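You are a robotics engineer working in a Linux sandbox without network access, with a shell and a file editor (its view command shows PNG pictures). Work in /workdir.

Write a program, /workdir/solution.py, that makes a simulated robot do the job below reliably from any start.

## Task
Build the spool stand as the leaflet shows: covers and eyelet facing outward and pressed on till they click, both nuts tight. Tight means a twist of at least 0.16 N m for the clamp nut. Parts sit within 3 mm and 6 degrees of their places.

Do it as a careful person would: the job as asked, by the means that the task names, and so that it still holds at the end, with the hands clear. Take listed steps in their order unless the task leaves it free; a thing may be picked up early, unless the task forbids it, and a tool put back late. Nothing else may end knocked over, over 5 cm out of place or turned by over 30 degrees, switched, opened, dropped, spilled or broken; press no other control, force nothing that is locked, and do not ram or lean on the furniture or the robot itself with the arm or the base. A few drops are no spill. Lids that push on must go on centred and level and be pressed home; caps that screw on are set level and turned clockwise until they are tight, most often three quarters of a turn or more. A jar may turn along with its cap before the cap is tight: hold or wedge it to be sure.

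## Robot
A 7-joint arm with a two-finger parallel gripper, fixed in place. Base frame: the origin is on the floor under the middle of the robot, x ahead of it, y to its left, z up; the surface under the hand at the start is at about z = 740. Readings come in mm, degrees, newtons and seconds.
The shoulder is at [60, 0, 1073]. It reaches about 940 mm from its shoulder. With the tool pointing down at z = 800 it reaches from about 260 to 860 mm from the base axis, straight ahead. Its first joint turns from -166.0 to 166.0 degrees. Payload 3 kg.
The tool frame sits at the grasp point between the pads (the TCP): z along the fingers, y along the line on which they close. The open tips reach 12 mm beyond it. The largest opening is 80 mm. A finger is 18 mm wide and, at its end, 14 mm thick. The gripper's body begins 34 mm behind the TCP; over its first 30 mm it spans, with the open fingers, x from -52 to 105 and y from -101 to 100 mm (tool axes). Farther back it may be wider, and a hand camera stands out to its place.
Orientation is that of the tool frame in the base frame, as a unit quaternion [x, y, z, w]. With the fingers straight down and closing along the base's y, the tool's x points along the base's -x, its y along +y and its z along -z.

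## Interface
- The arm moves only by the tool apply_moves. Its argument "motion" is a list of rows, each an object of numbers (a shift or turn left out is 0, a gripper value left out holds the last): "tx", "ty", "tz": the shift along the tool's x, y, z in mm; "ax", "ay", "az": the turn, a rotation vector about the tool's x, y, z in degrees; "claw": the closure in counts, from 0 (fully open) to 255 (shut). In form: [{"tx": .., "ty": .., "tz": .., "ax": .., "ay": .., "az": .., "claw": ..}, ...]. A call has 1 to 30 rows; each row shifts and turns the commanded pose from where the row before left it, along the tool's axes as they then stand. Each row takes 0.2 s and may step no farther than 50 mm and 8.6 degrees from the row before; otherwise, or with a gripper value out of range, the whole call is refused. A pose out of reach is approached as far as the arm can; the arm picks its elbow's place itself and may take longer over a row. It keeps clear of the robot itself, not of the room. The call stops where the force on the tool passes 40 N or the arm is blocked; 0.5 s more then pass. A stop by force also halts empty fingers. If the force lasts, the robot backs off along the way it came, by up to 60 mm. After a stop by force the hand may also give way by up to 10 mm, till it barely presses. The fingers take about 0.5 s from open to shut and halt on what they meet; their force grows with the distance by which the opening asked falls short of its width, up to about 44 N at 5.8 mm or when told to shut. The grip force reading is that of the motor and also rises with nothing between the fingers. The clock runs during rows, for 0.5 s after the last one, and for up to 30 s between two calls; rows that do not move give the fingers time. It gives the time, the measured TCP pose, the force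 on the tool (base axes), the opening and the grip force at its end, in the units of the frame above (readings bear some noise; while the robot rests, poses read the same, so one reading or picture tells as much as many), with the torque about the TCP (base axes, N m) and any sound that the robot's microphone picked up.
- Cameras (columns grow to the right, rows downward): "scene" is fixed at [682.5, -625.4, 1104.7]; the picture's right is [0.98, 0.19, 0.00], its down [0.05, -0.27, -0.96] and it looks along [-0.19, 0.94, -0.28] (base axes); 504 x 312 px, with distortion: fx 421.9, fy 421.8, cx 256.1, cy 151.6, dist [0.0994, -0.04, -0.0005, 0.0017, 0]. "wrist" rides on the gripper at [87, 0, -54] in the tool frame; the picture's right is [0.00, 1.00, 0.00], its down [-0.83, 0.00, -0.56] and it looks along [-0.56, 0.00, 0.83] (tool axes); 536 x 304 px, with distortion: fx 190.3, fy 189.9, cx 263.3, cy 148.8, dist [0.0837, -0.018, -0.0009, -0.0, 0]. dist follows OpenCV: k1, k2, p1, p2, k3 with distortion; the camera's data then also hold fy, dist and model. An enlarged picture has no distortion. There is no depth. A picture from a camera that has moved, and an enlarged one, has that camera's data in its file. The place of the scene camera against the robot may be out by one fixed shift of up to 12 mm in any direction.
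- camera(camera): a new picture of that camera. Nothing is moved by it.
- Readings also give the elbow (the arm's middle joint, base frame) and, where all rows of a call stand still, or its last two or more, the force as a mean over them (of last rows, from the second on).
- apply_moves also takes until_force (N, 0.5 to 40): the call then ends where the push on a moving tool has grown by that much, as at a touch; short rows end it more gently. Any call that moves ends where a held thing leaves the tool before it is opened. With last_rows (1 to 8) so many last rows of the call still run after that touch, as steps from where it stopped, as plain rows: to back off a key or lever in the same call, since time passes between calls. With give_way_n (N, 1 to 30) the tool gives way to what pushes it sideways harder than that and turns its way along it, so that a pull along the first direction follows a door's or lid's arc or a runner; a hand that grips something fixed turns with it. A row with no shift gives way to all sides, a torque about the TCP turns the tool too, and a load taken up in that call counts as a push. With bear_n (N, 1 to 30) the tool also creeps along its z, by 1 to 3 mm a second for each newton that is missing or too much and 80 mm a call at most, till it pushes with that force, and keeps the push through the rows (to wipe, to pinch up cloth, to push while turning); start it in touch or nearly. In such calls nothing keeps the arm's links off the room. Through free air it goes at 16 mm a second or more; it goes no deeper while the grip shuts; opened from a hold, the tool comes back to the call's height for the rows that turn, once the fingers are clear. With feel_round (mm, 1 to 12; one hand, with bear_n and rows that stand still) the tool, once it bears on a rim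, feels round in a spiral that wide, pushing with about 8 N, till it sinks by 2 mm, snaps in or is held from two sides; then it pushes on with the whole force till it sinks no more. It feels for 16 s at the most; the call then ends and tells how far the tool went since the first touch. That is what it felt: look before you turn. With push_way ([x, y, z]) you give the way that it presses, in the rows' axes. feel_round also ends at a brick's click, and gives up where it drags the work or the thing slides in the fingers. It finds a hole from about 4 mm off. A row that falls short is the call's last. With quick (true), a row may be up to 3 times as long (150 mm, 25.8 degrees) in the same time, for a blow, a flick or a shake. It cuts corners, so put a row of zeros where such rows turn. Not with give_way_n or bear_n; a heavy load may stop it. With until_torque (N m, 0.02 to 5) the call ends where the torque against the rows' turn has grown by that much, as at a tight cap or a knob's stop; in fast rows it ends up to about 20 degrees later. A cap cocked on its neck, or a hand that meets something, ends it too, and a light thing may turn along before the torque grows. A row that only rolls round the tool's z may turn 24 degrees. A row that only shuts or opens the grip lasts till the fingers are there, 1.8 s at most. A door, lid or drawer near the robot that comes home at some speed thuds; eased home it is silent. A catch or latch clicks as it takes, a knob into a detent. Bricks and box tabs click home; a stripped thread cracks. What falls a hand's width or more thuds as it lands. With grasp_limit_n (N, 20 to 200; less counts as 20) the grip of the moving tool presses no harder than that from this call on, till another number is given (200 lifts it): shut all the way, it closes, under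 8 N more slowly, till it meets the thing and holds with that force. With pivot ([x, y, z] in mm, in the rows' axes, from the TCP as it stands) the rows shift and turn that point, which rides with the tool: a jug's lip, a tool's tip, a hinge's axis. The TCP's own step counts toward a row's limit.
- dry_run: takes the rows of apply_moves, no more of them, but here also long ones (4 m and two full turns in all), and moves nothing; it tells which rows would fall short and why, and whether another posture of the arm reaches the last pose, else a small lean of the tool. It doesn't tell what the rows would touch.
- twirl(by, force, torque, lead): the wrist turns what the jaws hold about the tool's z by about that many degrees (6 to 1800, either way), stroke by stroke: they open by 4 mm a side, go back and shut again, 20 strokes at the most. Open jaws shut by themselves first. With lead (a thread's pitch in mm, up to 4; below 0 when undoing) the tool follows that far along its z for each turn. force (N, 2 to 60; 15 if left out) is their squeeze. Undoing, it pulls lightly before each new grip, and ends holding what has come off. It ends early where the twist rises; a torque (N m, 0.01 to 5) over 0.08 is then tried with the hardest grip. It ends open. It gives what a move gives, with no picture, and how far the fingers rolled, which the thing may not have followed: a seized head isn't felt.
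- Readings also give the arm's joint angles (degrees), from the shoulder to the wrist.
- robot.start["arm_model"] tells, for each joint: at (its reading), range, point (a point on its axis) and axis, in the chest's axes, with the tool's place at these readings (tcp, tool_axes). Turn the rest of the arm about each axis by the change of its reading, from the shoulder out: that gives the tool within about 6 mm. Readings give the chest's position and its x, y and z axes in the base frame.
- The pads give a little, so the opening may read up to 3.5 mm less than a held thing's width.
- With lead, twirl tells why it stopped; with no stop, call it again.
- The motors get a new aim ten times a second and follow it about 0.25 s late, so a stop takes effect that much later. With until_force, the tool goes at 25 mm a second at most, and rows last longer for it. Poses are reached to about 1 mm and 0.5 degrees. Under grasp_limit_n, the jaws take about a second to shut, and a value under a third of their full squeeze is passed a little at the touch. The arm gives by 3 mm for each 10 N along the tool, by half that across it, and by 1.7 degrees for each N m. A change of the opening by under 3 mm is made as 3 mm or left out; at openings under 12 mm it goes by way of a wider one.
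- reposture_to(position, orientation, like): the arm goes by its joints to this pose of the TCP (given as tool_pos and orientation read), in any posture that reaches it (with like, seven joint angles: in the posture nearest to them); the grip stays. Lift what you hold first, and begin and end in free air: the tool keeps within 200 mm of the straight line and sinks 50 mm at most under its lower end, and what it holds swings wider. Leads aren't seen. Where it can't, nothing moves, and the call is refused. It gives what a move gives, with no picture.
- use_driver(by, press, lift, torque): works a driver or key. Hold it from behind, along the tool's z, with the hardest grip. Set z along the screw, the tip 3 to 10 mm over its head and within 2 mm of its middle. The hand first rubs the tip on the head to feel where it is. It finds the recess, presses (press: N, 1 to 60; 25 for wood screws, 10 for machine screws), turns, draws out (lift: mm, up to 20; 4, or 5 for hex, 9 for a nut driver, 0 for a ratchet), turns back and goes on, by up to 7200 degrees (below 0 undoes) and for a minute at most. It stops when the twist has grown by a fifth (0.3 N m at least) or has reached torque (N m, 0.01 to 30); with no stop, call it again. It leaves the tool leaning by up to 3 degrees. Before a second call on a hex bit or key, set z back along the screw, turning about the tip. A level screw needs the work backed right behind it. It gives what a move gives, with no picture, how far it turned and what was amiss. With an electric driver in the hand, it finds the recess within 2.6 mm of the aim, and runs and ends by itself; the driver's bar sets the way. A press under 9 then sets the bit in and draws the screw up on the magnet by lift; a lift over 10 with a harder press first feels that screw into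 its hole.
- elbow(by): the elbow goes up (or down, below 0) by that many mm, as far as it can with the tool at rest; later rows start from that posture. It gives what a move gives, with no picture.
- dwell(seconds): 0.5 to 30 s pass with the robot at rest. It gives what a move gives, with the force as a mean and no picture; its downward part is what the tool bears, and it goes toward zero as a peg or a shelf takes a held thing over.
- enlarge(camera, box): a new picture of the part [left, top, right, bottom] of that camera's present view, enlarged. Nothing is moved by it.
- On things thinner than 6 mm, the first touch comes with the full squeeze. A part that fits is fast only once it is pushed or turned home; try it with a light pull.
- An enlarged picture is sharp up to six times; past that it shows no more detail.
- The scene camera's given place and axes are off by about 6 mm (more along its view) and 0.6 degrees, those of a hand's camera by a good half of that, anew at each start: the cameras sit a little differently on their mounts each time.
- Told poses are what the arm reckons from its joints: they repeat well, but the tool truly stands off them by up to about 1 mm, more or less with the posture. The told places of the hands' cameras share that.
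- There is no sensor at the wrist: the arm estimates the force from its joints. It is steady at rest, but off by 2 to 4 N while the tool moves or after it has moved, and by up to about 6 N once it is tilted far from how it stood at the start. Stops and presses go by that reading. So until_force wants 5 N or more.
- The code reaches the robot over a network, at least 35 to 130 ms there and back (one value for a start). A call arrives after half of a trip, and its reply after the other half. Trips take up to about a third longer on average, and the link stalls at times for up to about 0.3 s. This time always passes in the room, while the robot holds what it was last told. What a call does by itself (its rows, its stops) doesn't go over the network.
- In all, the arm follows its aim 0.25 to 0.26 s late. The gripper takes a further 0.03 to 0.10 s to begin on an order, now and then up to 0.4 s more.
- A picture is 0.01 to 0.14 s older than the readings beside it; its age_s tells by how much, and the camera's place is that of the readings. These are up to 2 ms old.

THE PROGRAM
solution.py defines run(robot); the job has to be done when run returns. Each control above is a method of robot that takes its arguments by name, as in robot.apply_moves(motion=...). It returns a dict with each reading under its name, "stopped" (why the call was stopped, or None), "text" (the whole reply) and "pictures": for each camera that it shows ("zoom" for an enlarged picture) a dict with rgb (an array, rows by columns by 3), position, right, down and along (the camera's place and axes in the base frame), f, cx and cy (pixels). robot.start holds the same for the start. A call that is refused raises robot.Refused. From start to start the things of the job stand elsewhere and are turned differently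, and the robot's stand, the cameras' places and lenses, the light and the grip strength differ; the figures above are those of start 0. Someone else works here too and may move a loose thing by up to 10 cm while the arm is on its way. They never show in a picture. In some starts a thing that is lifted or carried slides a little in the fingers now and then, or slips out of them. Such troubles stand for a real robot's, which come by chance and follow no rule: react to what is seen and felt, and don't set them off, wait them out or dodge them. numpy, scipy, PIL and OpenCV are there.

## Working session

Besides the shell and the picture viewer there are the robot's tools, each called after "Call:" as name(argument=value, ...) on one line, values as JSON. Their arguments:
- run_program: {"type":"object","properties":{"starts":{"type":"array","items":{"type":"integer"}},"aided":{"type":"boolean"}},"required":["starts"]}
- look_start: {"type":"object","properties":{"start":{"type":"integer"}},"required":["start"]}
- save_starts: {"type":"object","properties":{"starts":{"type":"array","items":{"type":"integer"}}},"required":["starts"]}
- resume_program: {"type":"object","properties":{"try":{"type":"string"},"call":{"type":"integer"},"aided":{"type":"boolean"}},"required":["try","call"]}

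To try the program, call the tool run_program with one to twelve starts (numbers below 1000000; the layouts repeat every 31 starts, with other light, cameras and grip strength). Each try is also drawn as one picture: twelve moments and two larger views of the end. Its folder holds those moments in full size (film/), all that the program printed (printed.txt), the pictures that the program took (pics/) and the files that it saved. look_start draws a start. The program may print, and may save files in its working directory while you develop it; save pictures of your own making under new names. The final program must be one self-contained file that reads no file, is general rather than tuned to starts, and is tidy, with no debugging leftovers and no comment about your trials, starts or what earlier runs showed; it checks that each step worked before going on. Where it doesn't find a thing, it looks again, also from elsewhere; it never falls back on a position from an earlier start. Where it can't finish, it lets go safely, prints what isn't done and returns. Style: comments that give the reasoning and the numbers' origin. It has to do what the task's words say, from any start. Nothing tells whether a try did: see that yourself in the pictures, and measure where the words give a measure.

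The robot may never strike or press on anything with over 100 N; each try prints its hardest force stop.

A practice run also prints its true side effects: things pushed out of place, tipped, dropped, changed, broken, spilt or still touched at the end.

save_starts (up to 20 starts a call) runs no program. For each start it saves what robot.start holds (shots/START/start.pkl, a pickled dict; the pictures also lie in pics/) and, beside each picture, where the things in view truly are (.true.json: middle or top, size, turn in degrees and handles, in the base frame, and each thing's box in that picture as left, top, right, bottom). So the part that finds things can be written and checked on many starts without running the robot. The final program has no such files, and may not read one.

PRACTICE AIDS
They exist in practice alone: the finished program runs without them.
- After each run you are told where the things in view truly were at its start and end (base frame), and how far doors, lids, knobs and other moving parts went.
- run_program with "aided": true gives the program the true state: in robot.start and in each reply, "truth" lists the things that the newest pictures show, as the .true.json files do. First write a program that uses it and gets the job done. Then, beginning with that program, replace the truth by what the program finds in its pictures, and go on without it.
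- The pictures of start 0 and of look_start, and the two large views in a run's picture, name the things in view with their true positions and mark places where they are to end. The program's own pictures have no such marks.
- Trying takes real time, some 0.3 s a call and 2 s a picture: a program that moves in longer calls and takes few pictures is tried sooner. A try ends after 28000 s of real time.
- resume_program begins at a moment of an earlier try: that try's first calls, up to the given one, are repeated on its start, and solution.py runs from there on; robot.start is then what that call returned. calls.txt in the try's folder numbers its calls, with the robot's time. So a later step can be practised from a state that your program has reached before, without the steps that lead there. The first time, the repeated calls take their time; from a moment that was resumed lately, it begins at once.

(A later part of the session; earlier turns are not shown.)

```bash
cd /workdir/dev; cat g_plan.py
```

```text
from d_arm import *  # build:drop
from f_kinds import *  # build:drop


# ---------------------------------------------------------------- room to move, and regrasps

class Heights:
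    """The height of everything on the table, in cells of 2 mm."""

    CORNER = np.array([-200, -800])

    def __init__(self, z=None):
        self.z = np.full((750, 1000), TABLE, np.float32) if z is None else z.copy()

    def cells(self, points):
        index = ((points[..., :2] - self.CORNER) / 2 + 0.5).astype(int)
        return np.clip(index[..., 0], 0, 749), np.clip(index[..., 1], 0, 999)

    def at(self, points):
        return self.z[self.cells(points)]

    def add(self, shape, T):
        for corners in shape.corners:
            corners = apply(T, corners)
            (i0, i1), (j0, j1) = self.cells(np.array([corners.min(0), corners.max(0)]))
            xy = np.moveaxis(np.mgrid[i0:i1 + 1, j0:j1 + 1], 0, 2) * 2 + self.CORNER
            rim, faces = ConvexHull(corners[:, :2]).equations, ConvexHull(corners).equations
            faces = faces[faces[:, 2] > 0.2]
            top = (-(xy @ faces[:, :2].T + faces[:, 3]) / faces[:, 2]).min(2)
            top = np.where((xy @ rim[:, :2].T + rim[:, 2]).max(2) < 0.8, top, 0)
            patch = self.z[i0:i1 + 1, j0:j1 + 1]
            patch[:] = np.maximum(patch, np.minimum(top, corners[:, 2].max()))

    def widened(self, cells):
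        disc = cv2.getStructuringElement(cv2.MORPH_ELLIPSE, (2 * cells + 1,) * 2)
        return Heights(cv2.dilate(self.z, disc))

    def gaps(self, poses, points):
        """For each pose, the least height of its points over what lies under them."""
        least = [np.zeros(0)]
        for i in range(0, len(poses), 200):
            some = poses[i:i + 200]
            placed = points @ some[:, :3, :3].transpose(0, 2, 1) + some[:, None, :3, 3]
            least.append((placed[..., 2] - self.at(placed)).min(1))
        return np.concatenate(least)


def stand_off(tool):
    """Where the tool waits over a grasp: far enough back to look and to turn."""
    return shifted(tool, -18 * tool[..., :3, 2] + 27 * Z)


class Planner:
    """Finds the cheapest chain of picks and set-downs that ends with a part built in.

    The hand is too bulky to turn a part through a right angle at one lean, so such a part is
    picked up leaning one way, stood up leaning the other way, and taken anew from above.
    """

    def __init__(self, reach, heights, rests, boards):
        self.reach, self.heights, self.boards = reach, heights, boards
        cluttered = Heights(np.maximum(heights.z, rests.z))
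        # The tips may come within 2 mm of things, the hand's body within 6 mm. When a part is
        # taken from its rest, they have to reach in where that rest may be.
        self.near, self.near_rests, self.wide = heights.widened(1), cluttered.widened(1), cluttered.widened(3)
        self.spots = {}

    def hand_cost(self, tools, slack=0.0):
        """Grows as the hand's body comes near things and the arm near its limits.

        It is dear to pass under 3 mm over anything, and out of the question under 1 mm less slack.
        """
        strain = np.maximum(self.reach.strain(tools), self.reach.strain(
            np.array([stand_off(T) for T in tools]).reshape(-1, 4, 4)))
        gap = np.where(strain < 1.2 + 0.03 * slack, 99.0, -99)
        if len(tools):
            lowest = np.argsort(HAND_POINTS @ tools[0, 2, :3])
            for some in np.split(HAND_POINTS[lowest], [30]):
                ok = gap > 1 - slack
                gap[ok] = np.minimum(gap[ok], self.wide.gaps(tools[ok], some))
        cost = (3 * strain ** 2 + 60 * np.maximum(strain - 1, 0)
                + 3 * np.exp(1 - np.maximum(gap, 0) / 3) + 5 * np.maximum(3 - gap, 0))
        return np.where(gap > 1 - slack, cost, np.inf)

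    def cost(self, poses, grasp, slack=0.0, risk=None):
        """The same for a grasp on a part at each of the poses, the fingers included.

        risk: what it costs to reach in where a rest may be, if that is allowed at all.
        """
        tools = poses @ grasp.tool
        cost = np.where(tools[:, 2, 2] < -0.42, grasp.weakness + 0.5 * (1 + tools[:, 2, 2]), np.inf)
        ok = np.isfinite(cost)
        cost[ok] += self.hand_cost(tools[ok], slack)
        ok = np.isfinite(cost)
        tips = fingers(round(grasp.opening)).points
        gap = self.near_rests.gaps(tools[ok], tips)
        if risk is not None:
            cost[ok] += risk * (gap < 0)
            gap = self.near.gaps(tools[ok], tips)
        cost[ok] += np.where(gap > -0.3 - 0.4 * slack,
                             np.exp(0.7 - np.maximum(gap, -1)) + 10 * np.maximum(0.7 - gap, 0), np.inf)
        return cost

    def placements(self, kind, k):
        """Poses on free parts of the boards for the k-th way of resting, and their costs.

        Most lie near an edge, where the camera or the box behind it can hang below the board.
        """
        if (kind, k) not in self.spots:
            up, rng = kind.ups[k], np.random.default_rng(k)
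            places = rng.uniform(-1, 1, (9000, 2)) * (130, 150)
            for i, half in enumerate((130, 150)):
                places[i::3, i] = np.sign(places[i::3, i]) * (half - rng.uniform(8, 40, 3000))
            rests = np.array([kind.resting(up, a, BOARD_THICK * Z) for a in range(0, 360, 10)])
            poses = rests[rng.integers(0, len(rests), len(places))]
            poses[:, :2, 3] += places
            # The part may overhang, if the middle 60 % of its feet and 8 mm round them don't.
            rest = kind.resting(up, 0, np.zeros(3))
            points = apply(rest, np.vstack([kind.shape.hull, kind.shape.points[::4]]))
            feet = 0.6 * points[points[:, 2] < 1]
            feet = apply(inverse(rest), box(*np.sort(feet, axis=0)[[0, -1], :2].T, (0,)))
            outermost = abs(feet @ poses[:, :2, :3].transpose(0, 2, 1) + poses[:, None, :2, 3]).max(1)
            poses = np.vstack([board @ poses[(outermost < (122, 142)).all(1)] for board in self.boards])
            shadow = apply(inverse(rest), np.vstack([points[::4] * (0.5, 0.5, 0), points * (1, 1, 0)]))
            for some in np.split(shadow, [12]):
                poses = poses[self.wide.gaps(poses, some) > -1]
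            far = np.linalg.norm(poses[:, :2, 3] - self.reach.shoulder[:2], axis=1)
            keep = np.argsort(abs(far - 560) + rng.uniform(0, 400, len(far)))[:1500]
            self.spots[kind, k] = poses[keep], 1 + (abs(far[keep] - 560) / 250) ** 2
        return self.spots[kind, k]

    def plan(self, kind, T, goals, shunned=(), held=None):
        """The cost, the pose to take the part in, the grasp, and where to set it down.

        With no place to set it down, it is to be built in. goals: the poses that count as that.
        shunned: grasps that have failed. held: the grasp, if the part is in the hand already.
        """
        grasps, twins = kind.grasps + [held] * bool(held), np.array(kind.twins(T))
        if held:
            picks = np.array([[0 if g is held else np.inf] for g in grasps])
        else:
            raised = apply(T, kind.shape.hull)[:, 2].min() - TABLE - BOARD_THICK
            risk = 0 if 0 < kind.rest < 2 * raised else 4
            picks = np.array([self.cost(twins, g, risk=risk) + 3 * shunned.count(g) for g in grasps])
        first = picks.min(1)
        # With the camera on the inner side, the part hides the place that it goes to.
        togo = np.array([self.hand_cost(goals @ g.tool).min() + 1.0 * (g.tool[2, 0] < -0.5)
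                         if g.final else np.inf for g in grasps])
        if np.isinf(togo).all():
            raise Setback(f"no room for the hand at the {kind.name}'s seat")
        onward, best, tables = [None] * len(grasps), (np.inf,), {}
        for depth in range(4):
            i = (first + togo).argmin()
            if first[i] + togo[i] + 2 * depth < best[0]:
                best = (first[i] + togo[i] + 2 * depth, twins[picks[i].argmin()], grasps[i], onward[i])
            if best[0] < 5 + 6 * depth or depth == 3 or np.isinf(first).all():
                break
            before = togo.copy()
            for k, up in enumerate(kind.ups):
                suits = [j for j, g in enumerate(grasps) if -g.tool[:3, 2] @ up > 0.42]
                leads_on = [j for j in suits if np.isfinite(before[j])]
                if not leads_on or k > 1 and T[2, :3] @ up < 0.5:
                    continue
                poses, value = self.placements(kind, k)
                for j in suits:
                    if (k, j) not in tables:
                        tables[k, j] = self.cost(poses, grasps[j])
                value = value + np.min([tables[k, j] + before[j] for j in leads_on], axis=0)
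                for j in suits:
                    total = tables[k, j] + value
                    if len(total) and total.min() < togo[j]:
                        togo[j], onward[j] = total.min(), poses[total.argmin()]
        if len(best) > 1:
            return best
        if held:
            return np.inf, T, held, self.any_spot(kind, held)
        # No chain is seen to the end, so any pick will do that gets the part into the open.
        proper = [(twins[picks[i].argmin()], grasps[i]) for i in np.argsort(first)[:6] if first[i] < np.inf]
        for P, grasp in itertools.chain(proper, self.scoops(kind, T)):
            with contextlib.suppress(Setback):
                return np.inf, P, grasp, self.any_spot(kind, grasp)
        raise Setback(f"no way to take the {kind.name}")

    def scoops(self, kind, T):
        """For a part that lies against an edge: grips on whatever of it the fingers get round.

        It will turn as they close, so how it is then held isn't known.
        """
        points, middle = apply(T, kind.shape.points), apply(T, kind.shape.middle)
        pad, found = np.array([(s * x, 0, z) for x, z in PAD_OUTLINE for s in (-1, 1)]), []
        for yaw, lean, aside, rise in itertools.product(
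                range(0, 360, 12), (0, -25, 25, -50, 50), (0, -4, 4, -7, 7), (1.5, 4)):
            R = upright(yaw) @ turn(Y, lean)
            tool = pose(R, middle - 6 * R[:, 2] + aside * level(R[:, 0]))
            tool[2, 3] = points[:, 2].min() + rise - (pad @ R[2]).min()
            x, y, z = apply(inverse(tool), points).T
            y = y[(abs(x) < PAD + 2) & (z < TIP + 1)]
            if len(y) > 20 and np.ptp(y) < 70 and z.min() > -31:
                tool = shifted(tool, R[:, 1] * (y.min() + y.max()) / 2)
                grasp = Grasp(inverse(T) @ tool, np.ptp(y), 3, 0.15 * abs(aside) + 0.4 * rise)
                grasp.known = False
                found.append((self.cost(T[None], grasp, risk=4)[0], grasp))
        yield from ((T, grasp) for cost, grasp in sorted(found, key=lambda f: f[0])[:6] if cost < np.inf)

    def any_spot(self, kind, held):
        """The easiest way to set a held part down, if need be a few mm short of the board."""
        spots = [self.placements(kind, k) for k, up in enumerate(kind.ups) if -held.tool[:3, 2] @ up > 0.42]
        for lift in (0, 2, 4, 7, 11) if spots else ():
            poses = np.vstack([poses for poses, _ in spots]) + np.outer(np.r_[lift * Z, 0], (0, 0, 0, 1))
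            cost = self.cost(poses, held) + np.concatenate([value for _, value in spots])
            if np.isfinite(cost).any():
                return poses[cost.argmin()]
        raise Setback(f"no place to set the {kind.name} down")
```

```bash
cd /workdir/dev; cat h_cell.py
```

```text
from e_find import *  # build:drop
from g_plan import *  # build:drop


# ---------------------------------------------------------------- the table, as far as it is known

class Part:
    """A part and its last known pose. seat: its pose on the base, once it is built in."""

    def __init__(self, kind, T, views=()):
        self.kind, self.shape, self.pose, self.views = kind, kind.shape, T, list(views)
        self.seat, self.shunned = None, []
        self.perch = T    # while it is held: where it was taken from, or is about to be set down

    @property
    def middle(self):
        return apply(self.pose, self.shape.middle)


class Cell:
    """Knows where things are, looks at them with the hand's camera, and gets about among them."""

    def __init__(self, robot):
        self.robot, self.arm = robot, Arm(robot)
        picture = robot.start["pictures"]["wrist"]
        self.lens = picture["f"], np.array([picture["cx"], picture["cy"]]), picture["dist"]
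        self.frame = np.array(picture["rgb"].shape[1::-1], float)
        self.camera = inverse(self.arm.pose) @ View(picture).told
        self.mount, self.grey = np.eye(4), None
        self.boards, self.base, self.leaflet, self.parts = [], None, None, []
        self.fixed, self.rests = Heights(), Heights()
        self.held = self.grasp = None
        self.surveyed = self.bumped = False
        self.last_seen = {}    # by kind, where a part was before it went missing
        self.phantoms = []    # places where a part seemed to be, but wasn't found from close by

    # ---- pictures

    def picture(self, middle, half_width):
        half = self.frame / self.frame[0] * np.clip(half_width, self.frame[0] / 12, self.frame[0] / 2)
        middle = np.clip(middle, half, self.frame - half)
        corners = np.clip(np.r_[middle - half, middle + half], 0, np.tile(self.frame, 2))
        reply = self.robot.enlarge(camera="wrist", box=corners.tolist())
        view = View(reply["pictures"]["zoom"], self.mount)
        view.add_screen(fingers(round(self.arm.opening)), self.arm.pose, 1.2 if self.parts else 4)
        return view

    def close_up(self, points, border=6):
        """An enlarged picture that takes in the points and some mm round them."""
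        f, centre, (k1, k2, *_) = self.lens
        local = apply(inverse(self.arm.pose @ self.camera @ self.mount), points)
        depth = np.maximum(local[:, 2:], 20)
        rays = np.clip(local[:, :2] / depth, -1.4, 1.4)
        square = (rays ** 2).sum(1, keepdims=True)
        pixels = np.clip(centre + f * rays * (1 + k1 * square + k2 * square ** 2), 0, self.frame)
        half = np.ptp(pixels, axis=0) / 2 + border * f / depth.mean()
        return self.picture((pixels.min(0) + pixels.max(0)) / 2,
                            (half * self.frame[0] / self.frame).max())

    def overview(self, tiles=True):
        """The whole picture, and the part of it above the fingers at twice the size."""
        views = [self.picture(self.frame / 2, self.frame[0] / 2)]
        spots = box((0.34, 0.66), (0.25, 0.53), (0,))[:, :2] if tiles else []
        return views + [self.picture(self.frame * spot, self.frame[0] / 4) for spot in spots]

    def look_down_on(self, point, height):
        """Puts the camera over the point, the fingers out of the way on its far side, if it can.

        Nothing is known of what stands round the table, so the hand stays over the work.
        """
        outside = self.from_work(point)
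        point = point - outside * max(0, 1 - 230 / max(np.linalg.norm(outside), 1))
        azimuth, heights = heading(point - self.arm.reach.shoulder), self.heights().widened(8)
        for back, side in itertools.product(range(0, 300, 40), (0, 40, -40)):
            R = upright(azimuth + side) @ turn(Y, 14)
            T = pose(R, np.r_[point[:2], TABLE + height] - (back - 20) * turn(Z, azimuth) @ X)
            if self.arm.reach.strain(T)[0] < 0.7 and self.room([T], heights) > 15 and self.way_to(T):
                self.travel(T, None if self.held else 80)
                return True
        return False

    # ---- room

    def heights(self, without=None):
        heights = Heights(self.fixed.z)
        if self.base is not None:
            heights.add(BASE, self.base)
        for part in self.parts:
            if part not in (without, self.held):
                heights.add(part.shape, part.pose)
        return heights

    def from_work(self, point):
        """The level step to a point from the nearest middle of a board or of the base."""
        return min(((point - T[:3, 3]) * (1, 1, 0) for T in self.boards + [self.base]), key=np.linalg.norm)

    def screens(self, subject=None):
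        """The things that may hide a part or the base."""
        things = [(p.shape, p.pose, 0.7) for p in self.parts if p is not subject]
        if subject is None:
            return [t for t in things if np.linalg.norm(t[1][:3, 3] - self.base[:3, 3]) < 250]
        things = [t for t in things if np.linalg.norm(t[1][:3, 3] - subject.middle) < 160]
        return things + [(BASE, self.base, 0.3)]

    def room(self, tools, heights):
        points = [HAND_POINTS, fingers(round(self.arm.opening)).points]
        if self.held:
            points.append(apply(inverse(self.grasp.tool), self.held.shape.points))
        return heights.gaps(np.array(tools), np.vstack(points)).min()

    def way_to(self, goal):
        """The lowest way that is free, so that a part that slips can't fall far; None if none is."""
        arm, heights = self.arm, self.heights().widened(5)
        ways = itertools.product((0, 15, 30, 50, 80, 120, 170, 240), (0, 60, 130, 220))
        for rise, bow in sorted(ways, key=lambda w: w[0] + 0.3 * w[1]):
            low = min(arm.place[2], goal[2, 3]) + rise
            start, end = (shifted(T, max(0, low - T[2, 3]) * Z) for T in (arm.pose, goal))
            path = [start] + arm.sweep(start, end, bow)
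            spare = arm.reach.posture(np.array(path))[0]
            if (self.room(path, heights) > 10 and spare.max() < max(410, spare[0] + 1)
                    and spare.min() > min(5, spare[0] - 1)):
                # A stop takes effect 0.25 s late, so the way down ends at a pace that can't hit hard.
                drop = end[2, 3] - goal[2, 3]
                return path + [shifted(goal, up * Z) for up in (24, 16, 8, 0) if up < drop + 1]
        return None

    def travel(self, goal, opening=None):
        arm = self.arm
        if opening is not None and abs(opening - arm.opening) > 1:
            arm.jaws(opening)
        if not (path := self.way_to(goal)):
            raise Setback("no free way")
        self.move(path, still=1)
        if np.linalg.norm(arm.place - goal[:3, 3]) > 6:
            # Ways are planned with the elbow up, and the arm may have let it sink to one side.
            arm.read(self.robot.elbow(by=300))
            raise Setback("the arm fell short")

    def move(self, poses, **options):
        done = self.arm.follow(poses, **options)
        self.carry()
        if not done:
            self.bumped = "force" in self.arm.reply["stopped"]
            raise Setback(self.arm.reply["stopped"])

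    def carry(self):
        if self.held:
            self.held.pose = self.arm.pose @ inverse(self.grasp.tool)

    # ---- the first look round

    def survey(self):
        """Finds the boards, the base, the leaflet and the parts, and how the camera sits."""
        self.mount, self.parts = np.eye(4), []
        views = self.find_furniture()
        self.find_mount(views)
        self.fixed = Heights()
        for board in self.boards:
            self.fixed.add(BOARD, board)
        self.mark_leaflet(views)
        self.mark_clutter(views, "cloth")
        places = [T[:3, 3] + out * level(T[:3, 3]) for out in (0, 110, -110) for T in self.boards]
        close = []
        for i, place in enumerate(places + [self.base[:3, 3]]):
            fresh = self.glance(place, 230, views)
            views, close = fresh[:1] + views, close + fresh
            if i > 0 and len(self.parts) == sum(k.count for k in KINDS):
                break
        for view, part in itertools.product(close, self.parts):
            if not part.kind.rest:
                view.add_screen(part.shape, part.pose, 3)
        for board in self.boards:
            self.mark_clutter(close, "wood", board)
        self.surveyed = True

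    def find_furniture(self):
        """Swings round at the start's height till the boards and the base between them are seen."""
        scene = View(self.robot.start["pictures"]["scene"])
        wood = np.argwhere(colour_mask(scene, "wood", table_colour([scene])))[:, ::-1]
        wood = scene.on_plane(wood, TABLE)
        wood = wood[np.linalg.norm(wood[:, :2], axis=1) < 1000]
        ahead = heading(wood.mean(0) if len(wood) else self.arm.place)
        views = []
        for aside in (-25, 5, 35, 65, -55):
            azimuth = ahead + aside
            self.travel(pose(upright(azimuth) @ turn(Y, 14), turn(Z, azimuth) @ (570, 0, TABLE + 295)))
            views += self.overview(tiles=False)
            if len(views) >= 3:
                self.grey = table_colour(views)
                self.boards = find_boards(views, self.grey)
                if len(self.boards) == 2:
                    base, quality = find_base(views, np.mean(self.boards, axis=0)[:3, 3])
                    LOG('base', ahead, base[:3, 3].round(), round(quality, 2))  # build:dev
                    if quality > 0.3:
                        self.base = base
                        self.mark_leaflet(views)
                        return views
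        raise Setback("the boards and the base weren't found")

    def mark_leaflet(self, views):
        middle = np.mean(self.boards, axis=0)[:3, 3]
        out = level(np.cross(Z, self.boards[0][:3, 3] - self.boards[1][:3, 3]))
        out *= np.sign(out @ middle)
        self.leaflet, quality = find_leaflet(views, middle + 190 * out, heading(out) - 90)
        LOG('leaflet', self.leaflet[:3, 3].round(), round(quality, 2))  # build:dev
        # Its sheet has a thickness, and its foot a lip.
        for forward in (0, 4):
            self.fixed.add(LEAFLET, self.leaflet @ pose(p=-forward * Y))

    def find_mount(self, views):
        """Turns the wrist over the base: what seems to swing round shows how the camera sits."""
        toward = level(self.base[:3, 3] - self.arm.reach.shoulder)
        close = []
        for spin in (-100, -20, 60, 140, 175):
            T = pose(upright(heading(toward) + spin), self.base[:3, 3] + 125 * Z)
            T = shifted(T, -55 * toward)
            if self.arm.reach.strain(T)[0] < 1 and self.room([T], self.heights().widened(10)) > 10:
                self.travel(T, 80)
                close.append(self.close_up(apply(self.base, BASE.hull), 10))
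        if len(close) < 3:
            raise Setback("no room to look round the base")
        mount, base = rough_mount(close, self.base)
        for view in views:
            view.pose = view.told @ mount
        things = [[BASE, base]] + [[BOARD, fit(BOARD, T, views, LEVEL, (8, 5, 3))[0]] for T in self.boards]
        mount = calibrate(close + views, things, mount)
        LOG('mount', mount[:3, 3].round(2), rotation_vector(mount[:3, :3]).round(2), 'base', things[0][1][:3, 3].round(1), round(heading(things[0][1][:, 0]), 1), [round(match(BASE, things[0][1], [v]), 2) for v in close])  # build:dev
        if np.median([match(BASE, things[0][1], [view]) for view in close]) < 0.5:
            raise Setback("the pictures of the base don't agree")
        self.mount, (base, *self.boards) = mount, (T for _, T in things)
        self.base = base_way_round(base, close)

    def mark_clutter(self, views, colour, board=None):
        """Raises the map under cloth, or where a board shows no wood: there it has rests."""
        points = box(np.arange(-200, 1300, 2), np.arange(-800, 1200, 2), (TABLE + BOARD_THICK,))
        if board is not None:
            points = apply(board, grid((122, 142), 1.4)) + BOARD_THICK * Z
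        seen, coloured = np.zeros((2, len(points)))
        for view in views:
            pixels = view.project(points).round().astype(int)
            inside = view.inside(pixels)
            at = pixels[inside, 1], pixels[inside, 0]
            seen[inside] += view.open[at]
            coloured[inside] += colour_mask(view, colour, self.grey)[at]
        marks = Heights(np.zeros_like(self.fixed.z))
        marks.z[marks.cells(points[(seen > 0) & ((coloured > 0.5 * seen) == (board is None))])] = 1
        marks.z = cv2.morphologyEx(marks.z, cv2.MORPH_OPEN, np.ones((3, 3) if board is not None else (7, 7)))
        if board is None:
            self.fixed.z = np.maximum(self.fixed.z, marks.widened(5).z * (TABLE + 100))
        else:
            self.rests.z = np.maximum(self.rests.z, marks.z * (TABLE + BOARD_THICK + FIXTURE))

    def ground(self, points):
        """The height of the table, board or base plate under the points; near an edge, the lower."""
        z = np.full(len(points), TABLE)
        plates = [(self.base, (82, 97), PLATE)] + [(T, (127, 147), BOARD_THICK) for T in self.boards]
        for T, half, top in plates:
            z[(abs(apply(inverse(T), points)[:, :2]) < half).all(1)] = TABLE + top
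        return z

    def find_parts(self, kind, fresh, earlier=(), doubt=0.0):
        """Adds the parts of a kind that the fresh pictures show and that aren't known yet."""
        tried, found = [], []
        missing = kind.count - sum(p.kind is kind for p in self.parts)
        seeds = blobs(fresh, kind.name, self.grey, TABLE + 16, *kind.patch_sides()) if missing else []
        if missing and self.surveyed and kind.name == "bearing":
            # One that has fallen may stand on its edge, and then shows no blue from above.
            seeds += [(seed, view) for seed, view in
                      blobs(fresh[1:], "steel", self.grey, TABLE + 16, (5, 28), (15, 36))
                      if self.rests.at(seed) == TABLE]
        for seed, view in seeds:
            known = [(p.shape, p.pose, 4) for p in self.parts] + [(LEAFLET, self.leaflet, 8)]
            if kind.name == "nut" and not self.surveyed:
                known.append((BASE, self.base, 6))
            if (any(np.linalg.norm(seed - other) < 6 + 0.4 * kind.shape.radius for other in tried)
                    or any(shape.hides(apply(inverse(T), view.eye), apply(inverse(T), [seed]), grow)[0]
                           for shape, T, grow in known)
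                    or np.linalg.norm(self.from_work(seed)) > 340):
                continue
            tried.append(seed)
            T, merit, near = self.examine(kind, seed, earlier)
            # The patch may be only a piece of the part, which then runs out of the picture.
            if merit > 0.28 and not near.inside(near.project(apply(T, kind.shape.hull))).all():
                T, merit, near = max((T, merit, near), self.examine(kind, apply(T, kind.shape.middle), earlier),
                                     key=lambda f: f[1])
            LOG(' seed', kind.name, seed[:2].round(), round(merit, 2), None if T is None else (apply(T, kind.shape.middle).round(1), T[2, :3].round(2)))  # build:dev
            merit -= 0.15 * sum(np.linalg.norm(seed - place) < 20 for place in self.phantoms)
            # Black and white are no sure signs, so more is asked of nuts and covers.
            if merit > {"nut": 0.7, "cover": 0.55}.get(kind.name, 0.47) - doubt:
                found.append((merit, Part(kind, T, [near])))
        for _, part in sorted(found, key=lambda f: -f[0]):
            if missing and all(np.linalg.norm(part.middle - p.middle) > 10 for p in self.parts):
                self.parts.append(part)
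                missing -= 1

    def examine(self, kind, place, earlier):
        """Enlarges a place. Returns the likeliest pose of such a part there, its merit, and the picture."""
        near = self.close_up(circle(place, kind.shape.radius, 12), 10)
        others = [v for v in seeing(earlier, place, 0) if np.linalg.norm(v.eye - near.eye) > 80]
        screens = self.screens(Part(kind, pose(p=place)))
        return *recognise(kind, place, near, others[:3], self.grey, self.ground, screens), near

    # ---- looking again

    def locate(self, part, span=5):
        """Corrects a loose part's pose from where the hand is; False if it isn't within span."""
        view = self.close_up(apply(part.pose, part.shape.hull), span + 3)
        kind, screens = part.kind, self.screens(part)

        def judged(T):
            T, quality = bed(kind, right_way_round(kind, T, view, screens), view, self.ground, screens)
            share = colour_share(kind, T, view, self.grey) if kind.name in COLOURS else 1
            return T, quality * (0.45 + 0.55 * share)

        T, quality = fit_resting(kind, part.pose, [view], screens, span, 0.3 if span <= 5 else 1.5)
        if part.views and span <= 5:
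            both = fit_resting(kind, T, [view] + part.views, screens, 1.5, 0.3)[0]
            # The newest picture has the last word, since the arm's errors change with its posture.
            both, agreed = fit(part.shape, both, [view], (1, 1, 0.1, 0.05, 0.05, 1), (0.7, 0.5), screens)
            if agreed > quality - 0.06:
                T = both
        T, quality = judged(T)
        if quality < 0.62:
            # It may have toppled.
            other = recognise(kind, apply(T, part.shape.middle), view, [], self.grey, self.ground, screens)[0]
            if other is not None:
                LOG('  toppled?', round(quality, 2), round(judged(other)[1], 2), other[2, :3].round(2))  # build:dev
                T, quality = max((T, quality), judged(other), key=lambda f: f[1] + 0.15 * (f[0] is T))
        KEEP('locate', view, kind=part.kind.name, T=part.pose, found=T, tool=self.arm.pose, opening=self.arm.opening, grey=self.grey)  # build:dev
        SHOW('locate', view, [(part.shape, T)], screens)  # build:dev
        LOG('  locate', part.kind.name, span, round(quality, 2), (apply(T, part.shape.middle) - part.middle).round(1), apply(T, part.shape.middle).round(1), T[2, :3].round(2))  # build:dev
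        if quality < (0.42 if span <= 5 else 0.55):
            return False
        part.pose, part.views = kind.twins(T)[0], [view] + part.views[-1:] * (span <= 5)
        return True

    def forget(self, part):
        """Strikes off a part that isn't where it was taken to be; the search for it starts there."""
        self.parts.remove(part)
        self.last_seen[part.kind] = part.middle
        if part is self.held:
            self.held = self.grasp = None

    def place_base(self, T):
        self.base = T
        for part in self.parts:
            if part.seat is not None:
                part.pose = T @ part.seat

    def locate_base(self, around):
        """Corrects the base's pose from where the hand is, and returns the picture."""
        view = self.close_up(circle(around, 70, 8), 0)
        flat = pose(turn(Z, heading(self.base[:, 0])), (*self.base[:2, 3], TABLE))
        start = scan(BASE, [flat], grid(6, 0.75), [view], 0.75)[0]
        T, quality = best_fit(BASE, [flat, start], [view], (2, 2, 0.3, 0.1, 0.1, 1.5),
                              (2, 1.5, 1, 0.7, 0.5), self.screens())
        LOG('  base', round(quality, 2), (T[:3, 3] - self.base[:3, 3]).round(2), rotation_vector(T[:3, :3] @ self.base[:3, :3].T).round(2), round(T[2, 3], 2))  # build:dev
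        if quality < 0.35:
            SHOW('nobase', view, [(BASE, T)], self.screens())  # build:dev
            self.find_base_again()
            raise Setback("the base wasn't where it had been")
        self.place_base(T)
        return view

    def find_base_again(self):
        self.move([shifted(self.arm.pose, 40 * Z)])
        self.look_down_on(self.base[:3, 3], 230)
        views = self.overview(tiles=False)
        T, quality = find_base(views, self.base[:3, 3])
        LOG('  base again', round(quality, 2), T[:3, 3].round(), heading(T[:, 0]))  # build:dev
        if quality > 0.25:
            self.place_base(T if T[:3, 0] @ self.base[:3, 0] > 0 else T @ pose(turn(Z, 180)))

    def glance(self, place, height=190, earlier=(), doubt=0.0):
        """Looks down on a place and brings the list of parts up to date. Returns the pictures."""
        if not self.look_down_on(place, height):
            return []
        fresh = self.overview()
        for part in list(self.parts):
            if part.seat is None and part is not self.held and self.is_gone(part, fresh):
                LOG('  gone', part.kind.name)  # build:dev
                self.forget(part)
        for kind in KINDS:
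            self.find_parts(kind, fresh, earlier, doubt)
        return fresh

    def search(self, kind):
        """Looks over the table, first where one was last seen, till all parts of a kind are known.

        A part that is still missing after a round is accepted on a poorer likeness.
        """
        point = self.last_seen.get(kind, self.base[:3, 3])
        middles = sorted((T[:3, 3] for T in self.boards + [self.base]),
                         key=lambda p: np.linalg.norm(p - point))
        around = [point + far * turn(Z, a) @ level(point)
                  for far, count in ((90, 3), (240, 6)) for a in range(0, 360, 360 // count)]
        ends = [p + out * level(p) for p in middles for out in (120, -120)]
        earlier = []
        for doubt, place in ([(0, p) for p in [point] + around[:3] + middles + around[3:]]
                             + [(0.13, p) for p in [point] + ends]):
            earlier += self.glance(place, 190, earlier, doubt)[:1]
            if sum(p.kind is kind for p in self.parts) == kind.count:
                break
        else:
            self.phantoms = []
        self.last_seen.pop(kind, None)

    def is_gone(self, part, views):
        """Whether one of the pictures gives a clear sight of the part's place, and it is empty."""
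        for view in seeing(views, part.middle, 0):
            edges = view.visible_edges(part.shape, part.pose, self.screens(part))[0]
            if (view.inside(view.project(apply(part.pose, part.shape.hull))).all()
                    and len(edges) > 0.3 * len(part.shape.points)
                    and view.scale(part.middle) * part.shape.radius > 12):
                return colour_share(part.kind, part.pose, view, self.grey) < 0.3
        return False
```

```bash
cd /workdir/dev; cat e_find.py; for s in 72 76 77; do grep -h -o "('eyelet'[^)]*)" ../runs/040_start$s/truth.txt | uniq -c | tail -12 | tr '\n' ' '; echo; done; grep -h "TRIAL 3 False" -B3 ../runs/040_start*/log.txt | cut -c1-150
```

```text
from b_shapes import *  # build:drop
from c_view import *  # build:drop
from z_dev import LOG, TRACE  # build:drop


# ---------------------------------------------------------------- finding things

LEVEL = (8, 8, 1e-3, 1e-3, 1e-3, 4)    # the freedom of a thing that stands flat on the table

# Hue, saturation and brightness after the table has been made a neutral grey of 1.
COLOURS = {
    "wood": ((28, 0.28, 0.3), (42, 0.6, 3)),
    "cloth": ((158, 0.3, 0.08), (205, 1, 3)),
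    "rail": ((250, 0.3, 0.15), (290, 1, 3)),
    "guide": ((108, 0.25, 0.12), (153, 1, 3)),
    "bar": ((43, 0.55, 0.4), (62, 1, 3)),
    "eyelet": ((4, 0.55, 0.24), (27, 1, 3)),
    "bearing": ((210, 0.27, 0.08), (243, 1, 3))}


def table_colour(views):
    """The commonest tint among the brighter half of the pixels."""
    pixels = np.vstack([v.rgb[::3, ::3].reshape(-1, 3) for v in views]) + 1.0
    pixels = pixels[pixels.sum(1) > np.median(pixels.sum(1))]
    tint = np.log(pixels[:, ::2] / pixels[:, 1:2])
    counts, edges, _ = np.histogram2d(*tint.T, bins=80, range=[(-0.4, 0.4)] * 2)
    peak = np.unravel_index(ndimage.gaussian_filter(counts, 2).argmax(), counts.shape)
    return np.median(pixels[np.linalg.norm(tint - edges[list(peak)], axis=1) < 0.04], axis=0)


def colour_mask(view, name, grey):
    smooth = cv2.GaussianBlur(view.rgb, (0, 0), 0.8)
    rgb = (smooth / grey).astype(np.float32)
    hsv = cv2.cvtColor(rgb, cv2.COLOR_RGB2HSV)
    # White, black and steel depend on the lamp, so they are judged against 50 mm round about.
    size = int(np.clip(50 * view.scale(view.on_plane(view.size / 2, TABLE)), 9, 250))
    around = np.ones((size, size), np.uint8)
    if name in COLOURS:
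        # In the dark, grain alone makes for some saturation.
        mask = (cv2.inRange(hsv, *COLOURS[name]) > 0) & (hsv[..., 1] * hsv[..., 2] > 0.05)
    elif name == "cover":
        mask = (rgb > 1.13 * cv2.morphologyEx(rgb, cv2.MORPH_OPEN, around)).all(2)
        mask &= (hsv[..., 1] < 0.17) & (hsv[..., 2] > 0.85)
    elif name == "nut":
        mask = rgb[..., 0] < 0.68 * cv2.morphologyEx(rgb[..., 0], cv2.MORPH_CLOSE, around)
        mask &= hsv[..., 1] < 0.33
    else:
        change = np.log((smooth + 12.0) / (cv2.medianBlur(smooth, size | 1) + 12.0))
        mask = (np.ptp(change, axis=2) > 0.2) | (abs(change.mean(2)) > 0.22)
    return (mask & (view.open > 0)).astype(np.uint8)


def blobs(views, name, grey, height, short, long):
    """Middles of the patches of a colour whose sides lie in these ranges, the best seen first."""
    fill = {"bearing": 0.1, "steel": 0.55}.get(name, 0.4)
    found = []
    for view in views:
        mask = colour_mask(view, name, grey)
        if name == "bearing":
            # Seen from aslant, the ring of its seal breaks up.
            size = int(np.clip(5 * view.scale(view.on_plane(view.size / 2, TABLE)), 1, 25))
            mask = cv2.morphologyEx(mask, cv2.MORPH_CLOSE, np.ones((size | 1,) * 2, np.uint8))
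        outlines = cv2.findContours(mask, cv2.RETR_EXTERNAL, cv2.CHAIN_APPROX_NONE)[0]
        clear = cv2.erode(view.open, np.ones((7, 7), np.uint8), borderValue=0)
        for pixels in (o[:, 0] for o in outlines if len(o) > 12):
            ground = view.on_plane(pixels, height)[:, :2].astype(np.float32)
            middle, sides, _ = cv2.minAreaRect(ground)
            if (short[0] < min(sides) < short[1] and long[0] < max(sides) < long[1]
                    and cv2.contourArea(ground) > fill * np.prod(sides)):
                middle = np.r_[middle, height]
                whole = clear[pixels[:, 1], pixels[:, 0]].all()
                steep = unit(view.eye - middle)[2]
                found.append((whole + steep * min(view.scale(middle), 2) / 2, middle, view))
    return [f[1:] for f in sorted(found, key=lambda f: -f[0])]


def seeing(views, point, radius):
    """The views that take in a place, those first that have it nearest their middle."""
    views = [v for v in views if v.inside(v.project(point), -0.5 * radius * v.scale(point))]
    return sorted(views, key=lambda v: np.linalg.norm(v.project(point) - v.size / 2))


def best_fit(shape, starts, views, sigma, reaches, screens=(), frame=np.eye(3)):
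    fits = [fit(shape, T, views, sigma, reaches, screens, frame) for T in starts]
    return max(fits, key=lambda f: f[1])


def find_boards(views, grey):
    boards = []
    for middle, _ in blobs(views, "wood", grey, TABLE + BOARD_THICK, (170, 330), (200, 370)):
        if all(np.linalg.norm(middle - T[:3, 3]) > 150 for T in boards):
            near = seeing(views, middle, 200)
            rests = [pose(turn(Z, a), (*middle[:2], TABLE)) for a in range(0, 180, 4)]
            starts = scan(BOARD, rests, grid(64, 8), near[:2], 8)[:2]
            T, quality = best_fit(BOARD, starts, near, LEVEL, (12, 8, 5, 3))
            LOG('board', T[:3, 3].round(), round(quality, 2))  # build:dev
            if quality > 0.3:
                boards.append(T)
    return boards


def find_base(views, near, screens=()):
    rests = [pose(turn(Z, a), (*near[:2], TABLE)) for a in range(0, 360, 5)]
    views = seeing(views, near, 100)
    starts = scan(BASE, rests, grid(126, 7), views[:1], 7)[:3]
    T, quality = best_fit(BASE, starts, views, LEVEL, (8, 6, 4, 3, 2), screens)
    return base_way_round(T, views), quality


def base_way_round(T, views):
    """Only the guide's socket tells the base's two ends apart."""
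    return max((T, T @ pose(turn(Z, 180))), key=lambda P: match(SOCKET, P, views, [(BASE, P, -0.1)]))


def find_leaflet(views, near, facing):
    rests = [pose(turn(Z, facing + a), (*near[:2], TABLE)) for a in range(-24, 25, 2)]
    starts = scan(LEAFLET, rests, grid((160, 88), 8, turn(Z, facing)), views, 8)[:3]
    return best_fit(LEAFLET, starts, views, LEVEL, (10, 7, 5, 3))


def rough_mount(views, base):
    """The camera's shift on its mount and the base's pose, near enough for calibrate.

    The base has too many parallel edges to be followed from afar, so each view is searched on
    its own. In each the base seems displaced by the mount's shift, turned as the camera is.
    """
    rests = [base @ pose(turn(Z, a)) for a in (-3, -1.5, 0, 1.5, 3)]
    shifts = box(range(-18, 19, 2), range(-18, 19, 2), range(-9, 10, 3))
    fits = [best_fit(BASE, scan(BASE, rests, shifts, [view], 2)[:3], [view], (3, 3, 4, 0.3, 0.3, 2),
                     (3, 2, 1.5, 1, 0.7)) for view in views]
    # The unknowns are the shift and the base's x and y; a poor fit counts for little.
    rows, values = [np.eye(3, 5) / 3.5], [np.zeros(3)]
    for view, (T, quality) in zip(views, fits):
        rows.append(np.hstack([-view.told[:3, :3], np.eye(3, 2)]) * 4 * quality ** 4)
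        values.append((T[:3, 3] - TABLE * Z) * 4 * quality ** 4)
    found = np.linalg.lstsq(np.vstack(rows), np.concatenate(values), rcond=None)[0]
    yaw = heading(sum(T[:3, 0] * quality ** 4 for T, quality in fits))
    LOG('rough', [round(q, 2) for _, q in fits], found.round(1))  # build:dev
    return pose(p=found[:3]), pose(turn(Z, yaw), (*found[3:], TABLE))


def calibrate(views, things, mount):
    """The hand camera's true pose on its mount, from level things seen from several sides.

    things: [shape, pose] pairs; their places and headings are corrected along with it.
    """
    count = 6 + 3 * len(things)
    # The task's figures for the mount's error, 3.5 mm and 0.35 degrees, hold it loosely.
    prior = np.r_[np.repeat([3.5, np.radians(0.35)], 3), np.tile([20, 20, 0.2], len(things))] ** -2
    for reach in (3, 2, 1.5, 1, 0.7, 0.7):
        normal, pull = np.diag(prior), np.zeros(count)
        pull[:6] = -prior[:6] * np.r_[mount[:3, 3], np.radians(rotation_vector(mount[:3, :3]))]
        for view in views:
            view.pose = view.told @ mount
            for i, (shape, T) in enumerate(things):
                points, slope, miss, weight, _ = measure(view, shape, T, reach)
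                rows = np.zeros((len(miss), count))
                rows[:, :3] = -slope @ view.pose[:3, :3]
                rows[:, 3:6] = -np.cross(points - view.eye, slope) @ view.pose[:3, :3]
                rows[:, 6 + 3 * i:8 + 3 * i] = slope[:, :2]
                rows[:, 8 + 3 * i] = np.cross(points - T[:3, 3], slope)[:, 2]
                normal += rows.T @ (rows * weight[:, None])
                pull += rows.T @ (weight * miss)
        step = np.linalg.solve(normal, pull)
        mount = mount @ pose(turn(np.degrees(step[3:6]), 1), step[:3])
        for thing, (x, y, a) in zip(things, step[6:].reshape(-1, 3)):
            thing[1] = shifted(thing[1] @ pose(turn(Z, np.degrees(a))), (x, y, 0))
    for view in views:
        view.pose = view.told @ mount
    return mount


def silhouette(view, shape, T):
    drawn = np.zeros_like(view.open)
    for corners in shape.corners:
        outline = cv2.convexHull(view.project(apply(T, corners)).round().astype(np.int32))
        cv2.fillConvexPoly(drawn, outline, 1)
    return drawn & view.open


def colour_share(kind, T, view, grey):
    """How well the part's outline and the patch of its colour cover each other, up to 1."""
    drawn, mask = silhouette(view, kind.shape, T), colour_mask(view, kind.name, grey)
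    around = cv2.dilate(drawn, np.ones((3, 3), np.uint8),
                        iterations=int(np.clip(4 * view.scale(T[:3, 3]), 1, 50)))
    share = (mask & drawn).sum() / max(1, ((mask & around) | drawn).sum())
    if kind.name == "bearing":
        # Only its seals are blue, and from the side they don't show.
        return np.clip(share / 0.15, 0.6 * (abs(unit(view.eye - T[:3, 3]) @ T[:3, 2]) < 0.35), 1)
    return min(1, share / 0.65)


def levelled(kind, T, within):
    """T, set truly level if it is that near to one of the part's ways of resting."""
    T = kind.twins(T)[0]
    for up in kind.ups:
        top = T[:3, :3] @ up
        if 1e-6 < angle_between(top, Z) < within:
            R = turn(unit(np.cross(top, Z)), angle_between(top, Z))
            return turned(T, R, apply(T, kind.shape.middle))
    return T


def is_level(kind, T):
    return any(angle_between(kind.twins(T)[0][:3, :3] @ up, Z) < 0.3 for up in kind.ups)


def right_way_round(kind, T, view, screens=()):
    """T, turned over if the holes that only one face has tell so, where that face is well seen.

    The rims' match is over 0.55 where they are, and under 0.35 on the blank face.
    """
    if kind.holes:
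        holes, middle = kind.holes
        centre = holes.points.mean(0)
        facing = unit(view.eye - apply(T, centre)) @ T[:3, 2] * np.sign(centre[2] - middle)
        poses = T, T @ turned(np.eye(4), turn(Y, 180), middle * Z)
        showing, blank = poses if facing > 0 else poses[::-1]
        if abs(facing) > 0.45 and len(view.visible_edges(holes, showing, screens)[0]) >= 25:
            share = match(holes, showing, [view], screens)
            return showing if share > 0.55 else blank if share < 0.25 else T
    return T


def fit_resting(kind, T, views, screens=(), span=5, rise=1.5):
    """Follows a part that lies within span of T, and within rise of its height.

    It is taken as level unless a tilt fits better. A part that is known to be level at that
    height has to fit badly before a tilt is even tried.
    """
    shape, centre = kind.shape, apply(T, kind.shape.middle)
    yaws = [0] if kind.round and abs(T[2, 2]) > 0.7 else np.arange(-2, 3) * min(4, 80 / shape.radius)
    T = scan(shape, [turned(T, turn(Z, a), centre) for a in yaws], grid(span, span / 8),
             views[:1], span / 8)[0]
    flat, centre, reaches = levelled(kind, T, 25), apply(T, shape.middle), (2, 1.5, 1, 0.7, 0.5)
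    best = fit(shape, flat, views, (2, 2, rise, 0.02, 0.02, 2), reaches, screens)
    length = level(max(T[:3, :3].T, key=lambda axis: -abs(axis[2])))
    doubtful = 0.55 if rise < 1 and is_level(kind, T) else 0.85
    for below, tilts in ((doubtful, (-6, 6)), (0.55, (-30, -17, 17, 30))):
        if best[1] < below:
            starts = [T] + [turned(flat, turn(axis, a), centre)
                            for axis in (length, np.cross(Z, length)) for a in tilts]
            tilted = best_fit(shape, starts, views, (2, 2, 2, 2, 2, 2), (3,) + reaches, screens)
            if tilted[1] > best[1] + (0.15 if kind.round or kind.rest or tilts[0] < -6 else 0.07):
                best = tilted
    return kind.twins(best[0])[0], best[1]


def bed(kind, T, view, ground, screens=()):
    """Slides a fitted part along the line of sight till it lies on the ground or on its rest.

    A picture gives the distance to about 2 mm only. Where that spoils the fit, the part lies
    on something else and is left as it was. Returns the pose and its match.
    """
    points = apply(T, kind.shape.points)
    gap = (points[:, 2] - ground(points)).min()
    floor = kind.rest * (abs(T[2, 2]) > 0.95 and gap > 0.35 * kind.rest)
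    ray = view.eye - apply(T, kind.shape.middle)
    lean = 0.05 if is_level(kind, T) else 1
    bedded, quality = fit(kind.shape, shifted(T, ray / ray[2] * (floor - gap)), [view],
                          (1, 1, 0.05, lean, lean, 1), (1, 0.7, 0.5), screens)
    free = match(kind.shape, T, [view], screens) - 0.12
    return (bedded, quality) if quality > free or gap < -2 else (T, free)


def recognise(kind, seed, view, others, grey, ground, screens=()):
    """The pose that best explains a patch of the part's colour, and how well it does.

    view: an enlarged picture of it. others: pictures from elsewhere, which fix its height.
    ground: gives the height of what lies under points.
    """
    shape = kind.shape
    step = np.clip(shape.radius / 14, 1.2, 3)
    best = None, 0
    for up in kind.ups:
        yaws = [0] if kind.round and abs(up[2]) > 0.9 else range(0, 360, 6 if step > 2.5 else 10)
        rests = [kind.resting(up, a, np.r_[seed[:2], ground([seed]) + 2]) for a in yaws]
        # The patch's middle was taken at a guessed height, so it is off along the line of sight.
        ray = view.eye - seed
        rests = [shifted(T, np.r_[ray[:2] / ray[2] * (apply(T, shape.middle) - seed)[2], 0])
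                 for T in rests]
        starts = scan(shape, rests, grid(4 + 0.3 * shape.radius, step), [view], step)
        rivals = [T for T in starts if angle_between(T[:3, 0], starts[0][:3, 0]) > 40]
        for T in starts[:1] + rivals[:1]:
            T = fit(shape, T, [view] + others, (3, 3, 3, 0.02, 0.02, 4), (4, 3, 2, 1.5), screens)[0]
            if colour_share(kind, T, view, grey) > 0.6:
                T = fit_resting(kind, T, [view] + others, screens, 3)[0]
            T, merit = bed(kind, right_way_round(kind, T, view, screens), view, ground, screens)
            merit *= colour_share(kind, T, view, grey)
            # Any straight edge would do for a white part that is mostly out of the picture.
            pixels = view.project(apply(T, shape.points))
            in_sight = (view.inside(pixels) * view.sample(view.open, pixels[None])[0]).mean()
            merit *= in_sight ** (0.7 if kind.name in COLOURS else 2)
            # The eyelet's rest, a black ring, differs from a nut mainly by its wider hole.
            if shape is NUT and abs(T[2, 2]) > 0.7:
                merit *= min(1, 0.5 + match(NUT_HOLE, T, [view], screens))
            merit += 0.07 * (T[2, 2] > 0.9)
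            if merit > best[1]:
                best = T, merit
    return best


def in_fingers(shape, expected, tool, view):
    """The pose of a held part, and its match.

    Between flat pads it mostly slides and turns along them, but a knock may also cock it.
    The farther a pose is from the one expected, the better it has to fit.
    """
    frame, pads = tool[:3, :3], apply(tool, 5 * Z)

    def slid(turns, reach):
        rests = [turned(expected, turn(frame[:, 1], a), pads) for a in turns]
        shifts = grid((reach, 9), 0.75, frame[:, [0, 2, 1]])
        # A slide along the line of sight hardly shows, so it is taken to have been downward.
        toll = 0.11 / reach * np.linalg.norm(shifts * (1, 1, 0.3), axis=1)
        return best_fit(shape, scan(shape, rests, shifts, [view], 0.75, toll)[:3], [view],
                        (1, 0.3, 1, 0.5, 2, 0.3), (1.5, 1, 0.7, 0.5), frame=frame)

    def cocked():
        starts = [shifted(turned(expected, turn(frame @ spin, 1), pads), down * frame[:, 2])
                  for spin in box((-4, 0, 4), (-8, 0, 8), (-3, 0, 3)) for down in (0, 3)]
        return best_fit(shape, starts, [view], (1, 0.7, 1, 1.5, 2, 1.5), (2.5, 1.5, 1, 0.7, 0.5),
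                        frame=frame)

    T, quality = fit(shape, expected, [view], (0.5, 0.25, 0.5, 0.3, 1, 0.3), (1.2, 0.8, 0.5, 0.5),
                     frame=frame)
    for below, margin, search in (
            (0.9, 0.1, lambda: slid(range(-12, 13, 3), 9)), (0.8, 0.15, cocked),
            (0.6, 0.15, lambda: slid(range(-90, 91, 4), max(9, 0.25 * shape.radius)))):
        if quality < below:
            other, better = search()
            apart = view.project(apply(T, shape.points)) - view.project(apply(other, shape.points))
            apart = np.linalg.norm(apart, axis=1).mean() / view.scale(pads)
            LOG('  inspect', below, round(quality, 2), round(better, 2), round(apart, 1), [(((apply(P, shape.middle) - apply(expected, shape.middle)) @ frame).round(1), (rotation_vector(P[:3, :3] @ expected[:3, :3].T) @ frame).round(1)) for P in (T, other)])  # build:dev
            if better > max(quality + margin, 0.55) and apart > (0.5 if quality < 0.7 else 1):
                T, quality = other, better
    return T, quality
     12 ('eyelet', 417, 420, 755, -116, 90)       2 ('eyelet', 498, 396, 835, 53, 90)       1 ('eyelet', 504, 392, 793, 50, 91)       1 ('eyelet', 495, 398, 832, 52, 90)       1 ('eyelet', 483, 490, 785, -53, 89)       1 ('eyelet', 482, 490, 755, -55, 90)       2 ('eyelet', 497, 397, 833, 53, 90)       1 ('eyelet', 504, 392, 793, 50, 90)       2 ('eyelet', 496, 398, 835, 54, 90)       1 ('eyelet', 503, 392, 793, 51, 91)       2 ('eyelet', 495, 398, 834, 50, 91)       1 ('eyelet', 504, 392, 793, 50, 90) 
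      2 ('eyelet', 500, 405, 833, -51, 90)       1 ('eyelet', 507, 412, 793, -52, 90)       2 ('eyelet', 499, 405, 832, -51, 89)       1 ('eyelet', 507, 411, 793, -51, 90)       1 ('eyelet', 499, 404, 833, -50, 89)       1 ('eyelet', 198, 615, 784, 145, 91)       1 ('eyelet', 199, 617, 755, 146, 90)       7 ('eyelet', 418, 359, 747, 23, 90)       7 ('eyelet', 299, 527, 755, -81, 90)       1 ('eyelet', 501, 406, 835, 130, 89)       1 ('eyelet', 501, 406, 834, 130, 89)     960 ('eyelet', 490, 401, 747, -121, 90) 
      1 ('eyelet', 464, 485, 783, 145, 90)       1 ('eyelet', 464, 485, 755, 145, 90)       2 ('eyelet', 639, 383, 836, 133, 90)       1 ('eyelet', 633, 378, 793, 136, 90)       2 ('eyelet', 640, 384, 833, 136, 91)       1 ('eyelet', 633, 378, 793, 135, 90)       2 ('eyelet', 641, 385, 834, 134, 90)       7 ('eyelet', 680, 482, 747, -138, 90)      10 ('eyelet', 679, 382, 747, -157, 68)       9 ('eyelet', 680, 381, 747, -162, 68)      10 ('eyelet', 680, 376, 747, -161, 68)       1 ('eyelet', 681, 379, 747, -171, 90) 
801 #593 host 0.89 [-0.08 0.08 0.11] [1.2 1.6 0.1]
810 #602 before [10.09 -0.26 -0.07] [-0.03 -0.02 -0.3] [0.5 42.8 42.4 115.1 -44.7 40 108.9]
830 #619 left -0.43 1.6 [0 0 0]
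843 #631 TRIAL 3 False 1.6 -1.9 [41.3 29.9 -30.0] 90 90)
--
687 #471 host 0.74 [0.29 0.11 0.07] [-0.9 0.4 0.1]
694 #476 before [10.22 -0.29 0.16] [0.03 0.13 0.07] [24.8 34.1 17.4 116.3 -18 32.9 15.7]
714 #493 left 0.4 4.9 [0 0 0]
729 #505 TRIAL 3 False 4.9 -1.5 [28.7 -2.6 -30.0] 90 90)
--
374 #237 host 0.88 [0.03 0.02 0.03] [0.8 -0.4 -0.2]
380 #242 before [-10.19 0.07 -0.11] [-0.21 0.07 0.09] [17.5 49.9 19.7 87.7 -21.3 46.7 1.8]
398 #258 left 0.29 1.1 [0 0 0]
410 #270 TRIAL 3 False 1.1 -0.6 [102.7 -76.4 -30.0] 90 90)
--
606 #438 host 0.86 [-0.29 0 0.12] [0.3 0 -0.2]
615 #447 before [-10.07 -0.54 0.1] [-0.27 0.23 0.28] [14.9 50 22.4 88.7 -24.2 45.4 2.6]
629 #458 left 0.49 3.4 [0 0 0]
643 #470 TRIAL 3 False 3.4 -0.9 [114.7 41.8 -30.0] 90 90)
```

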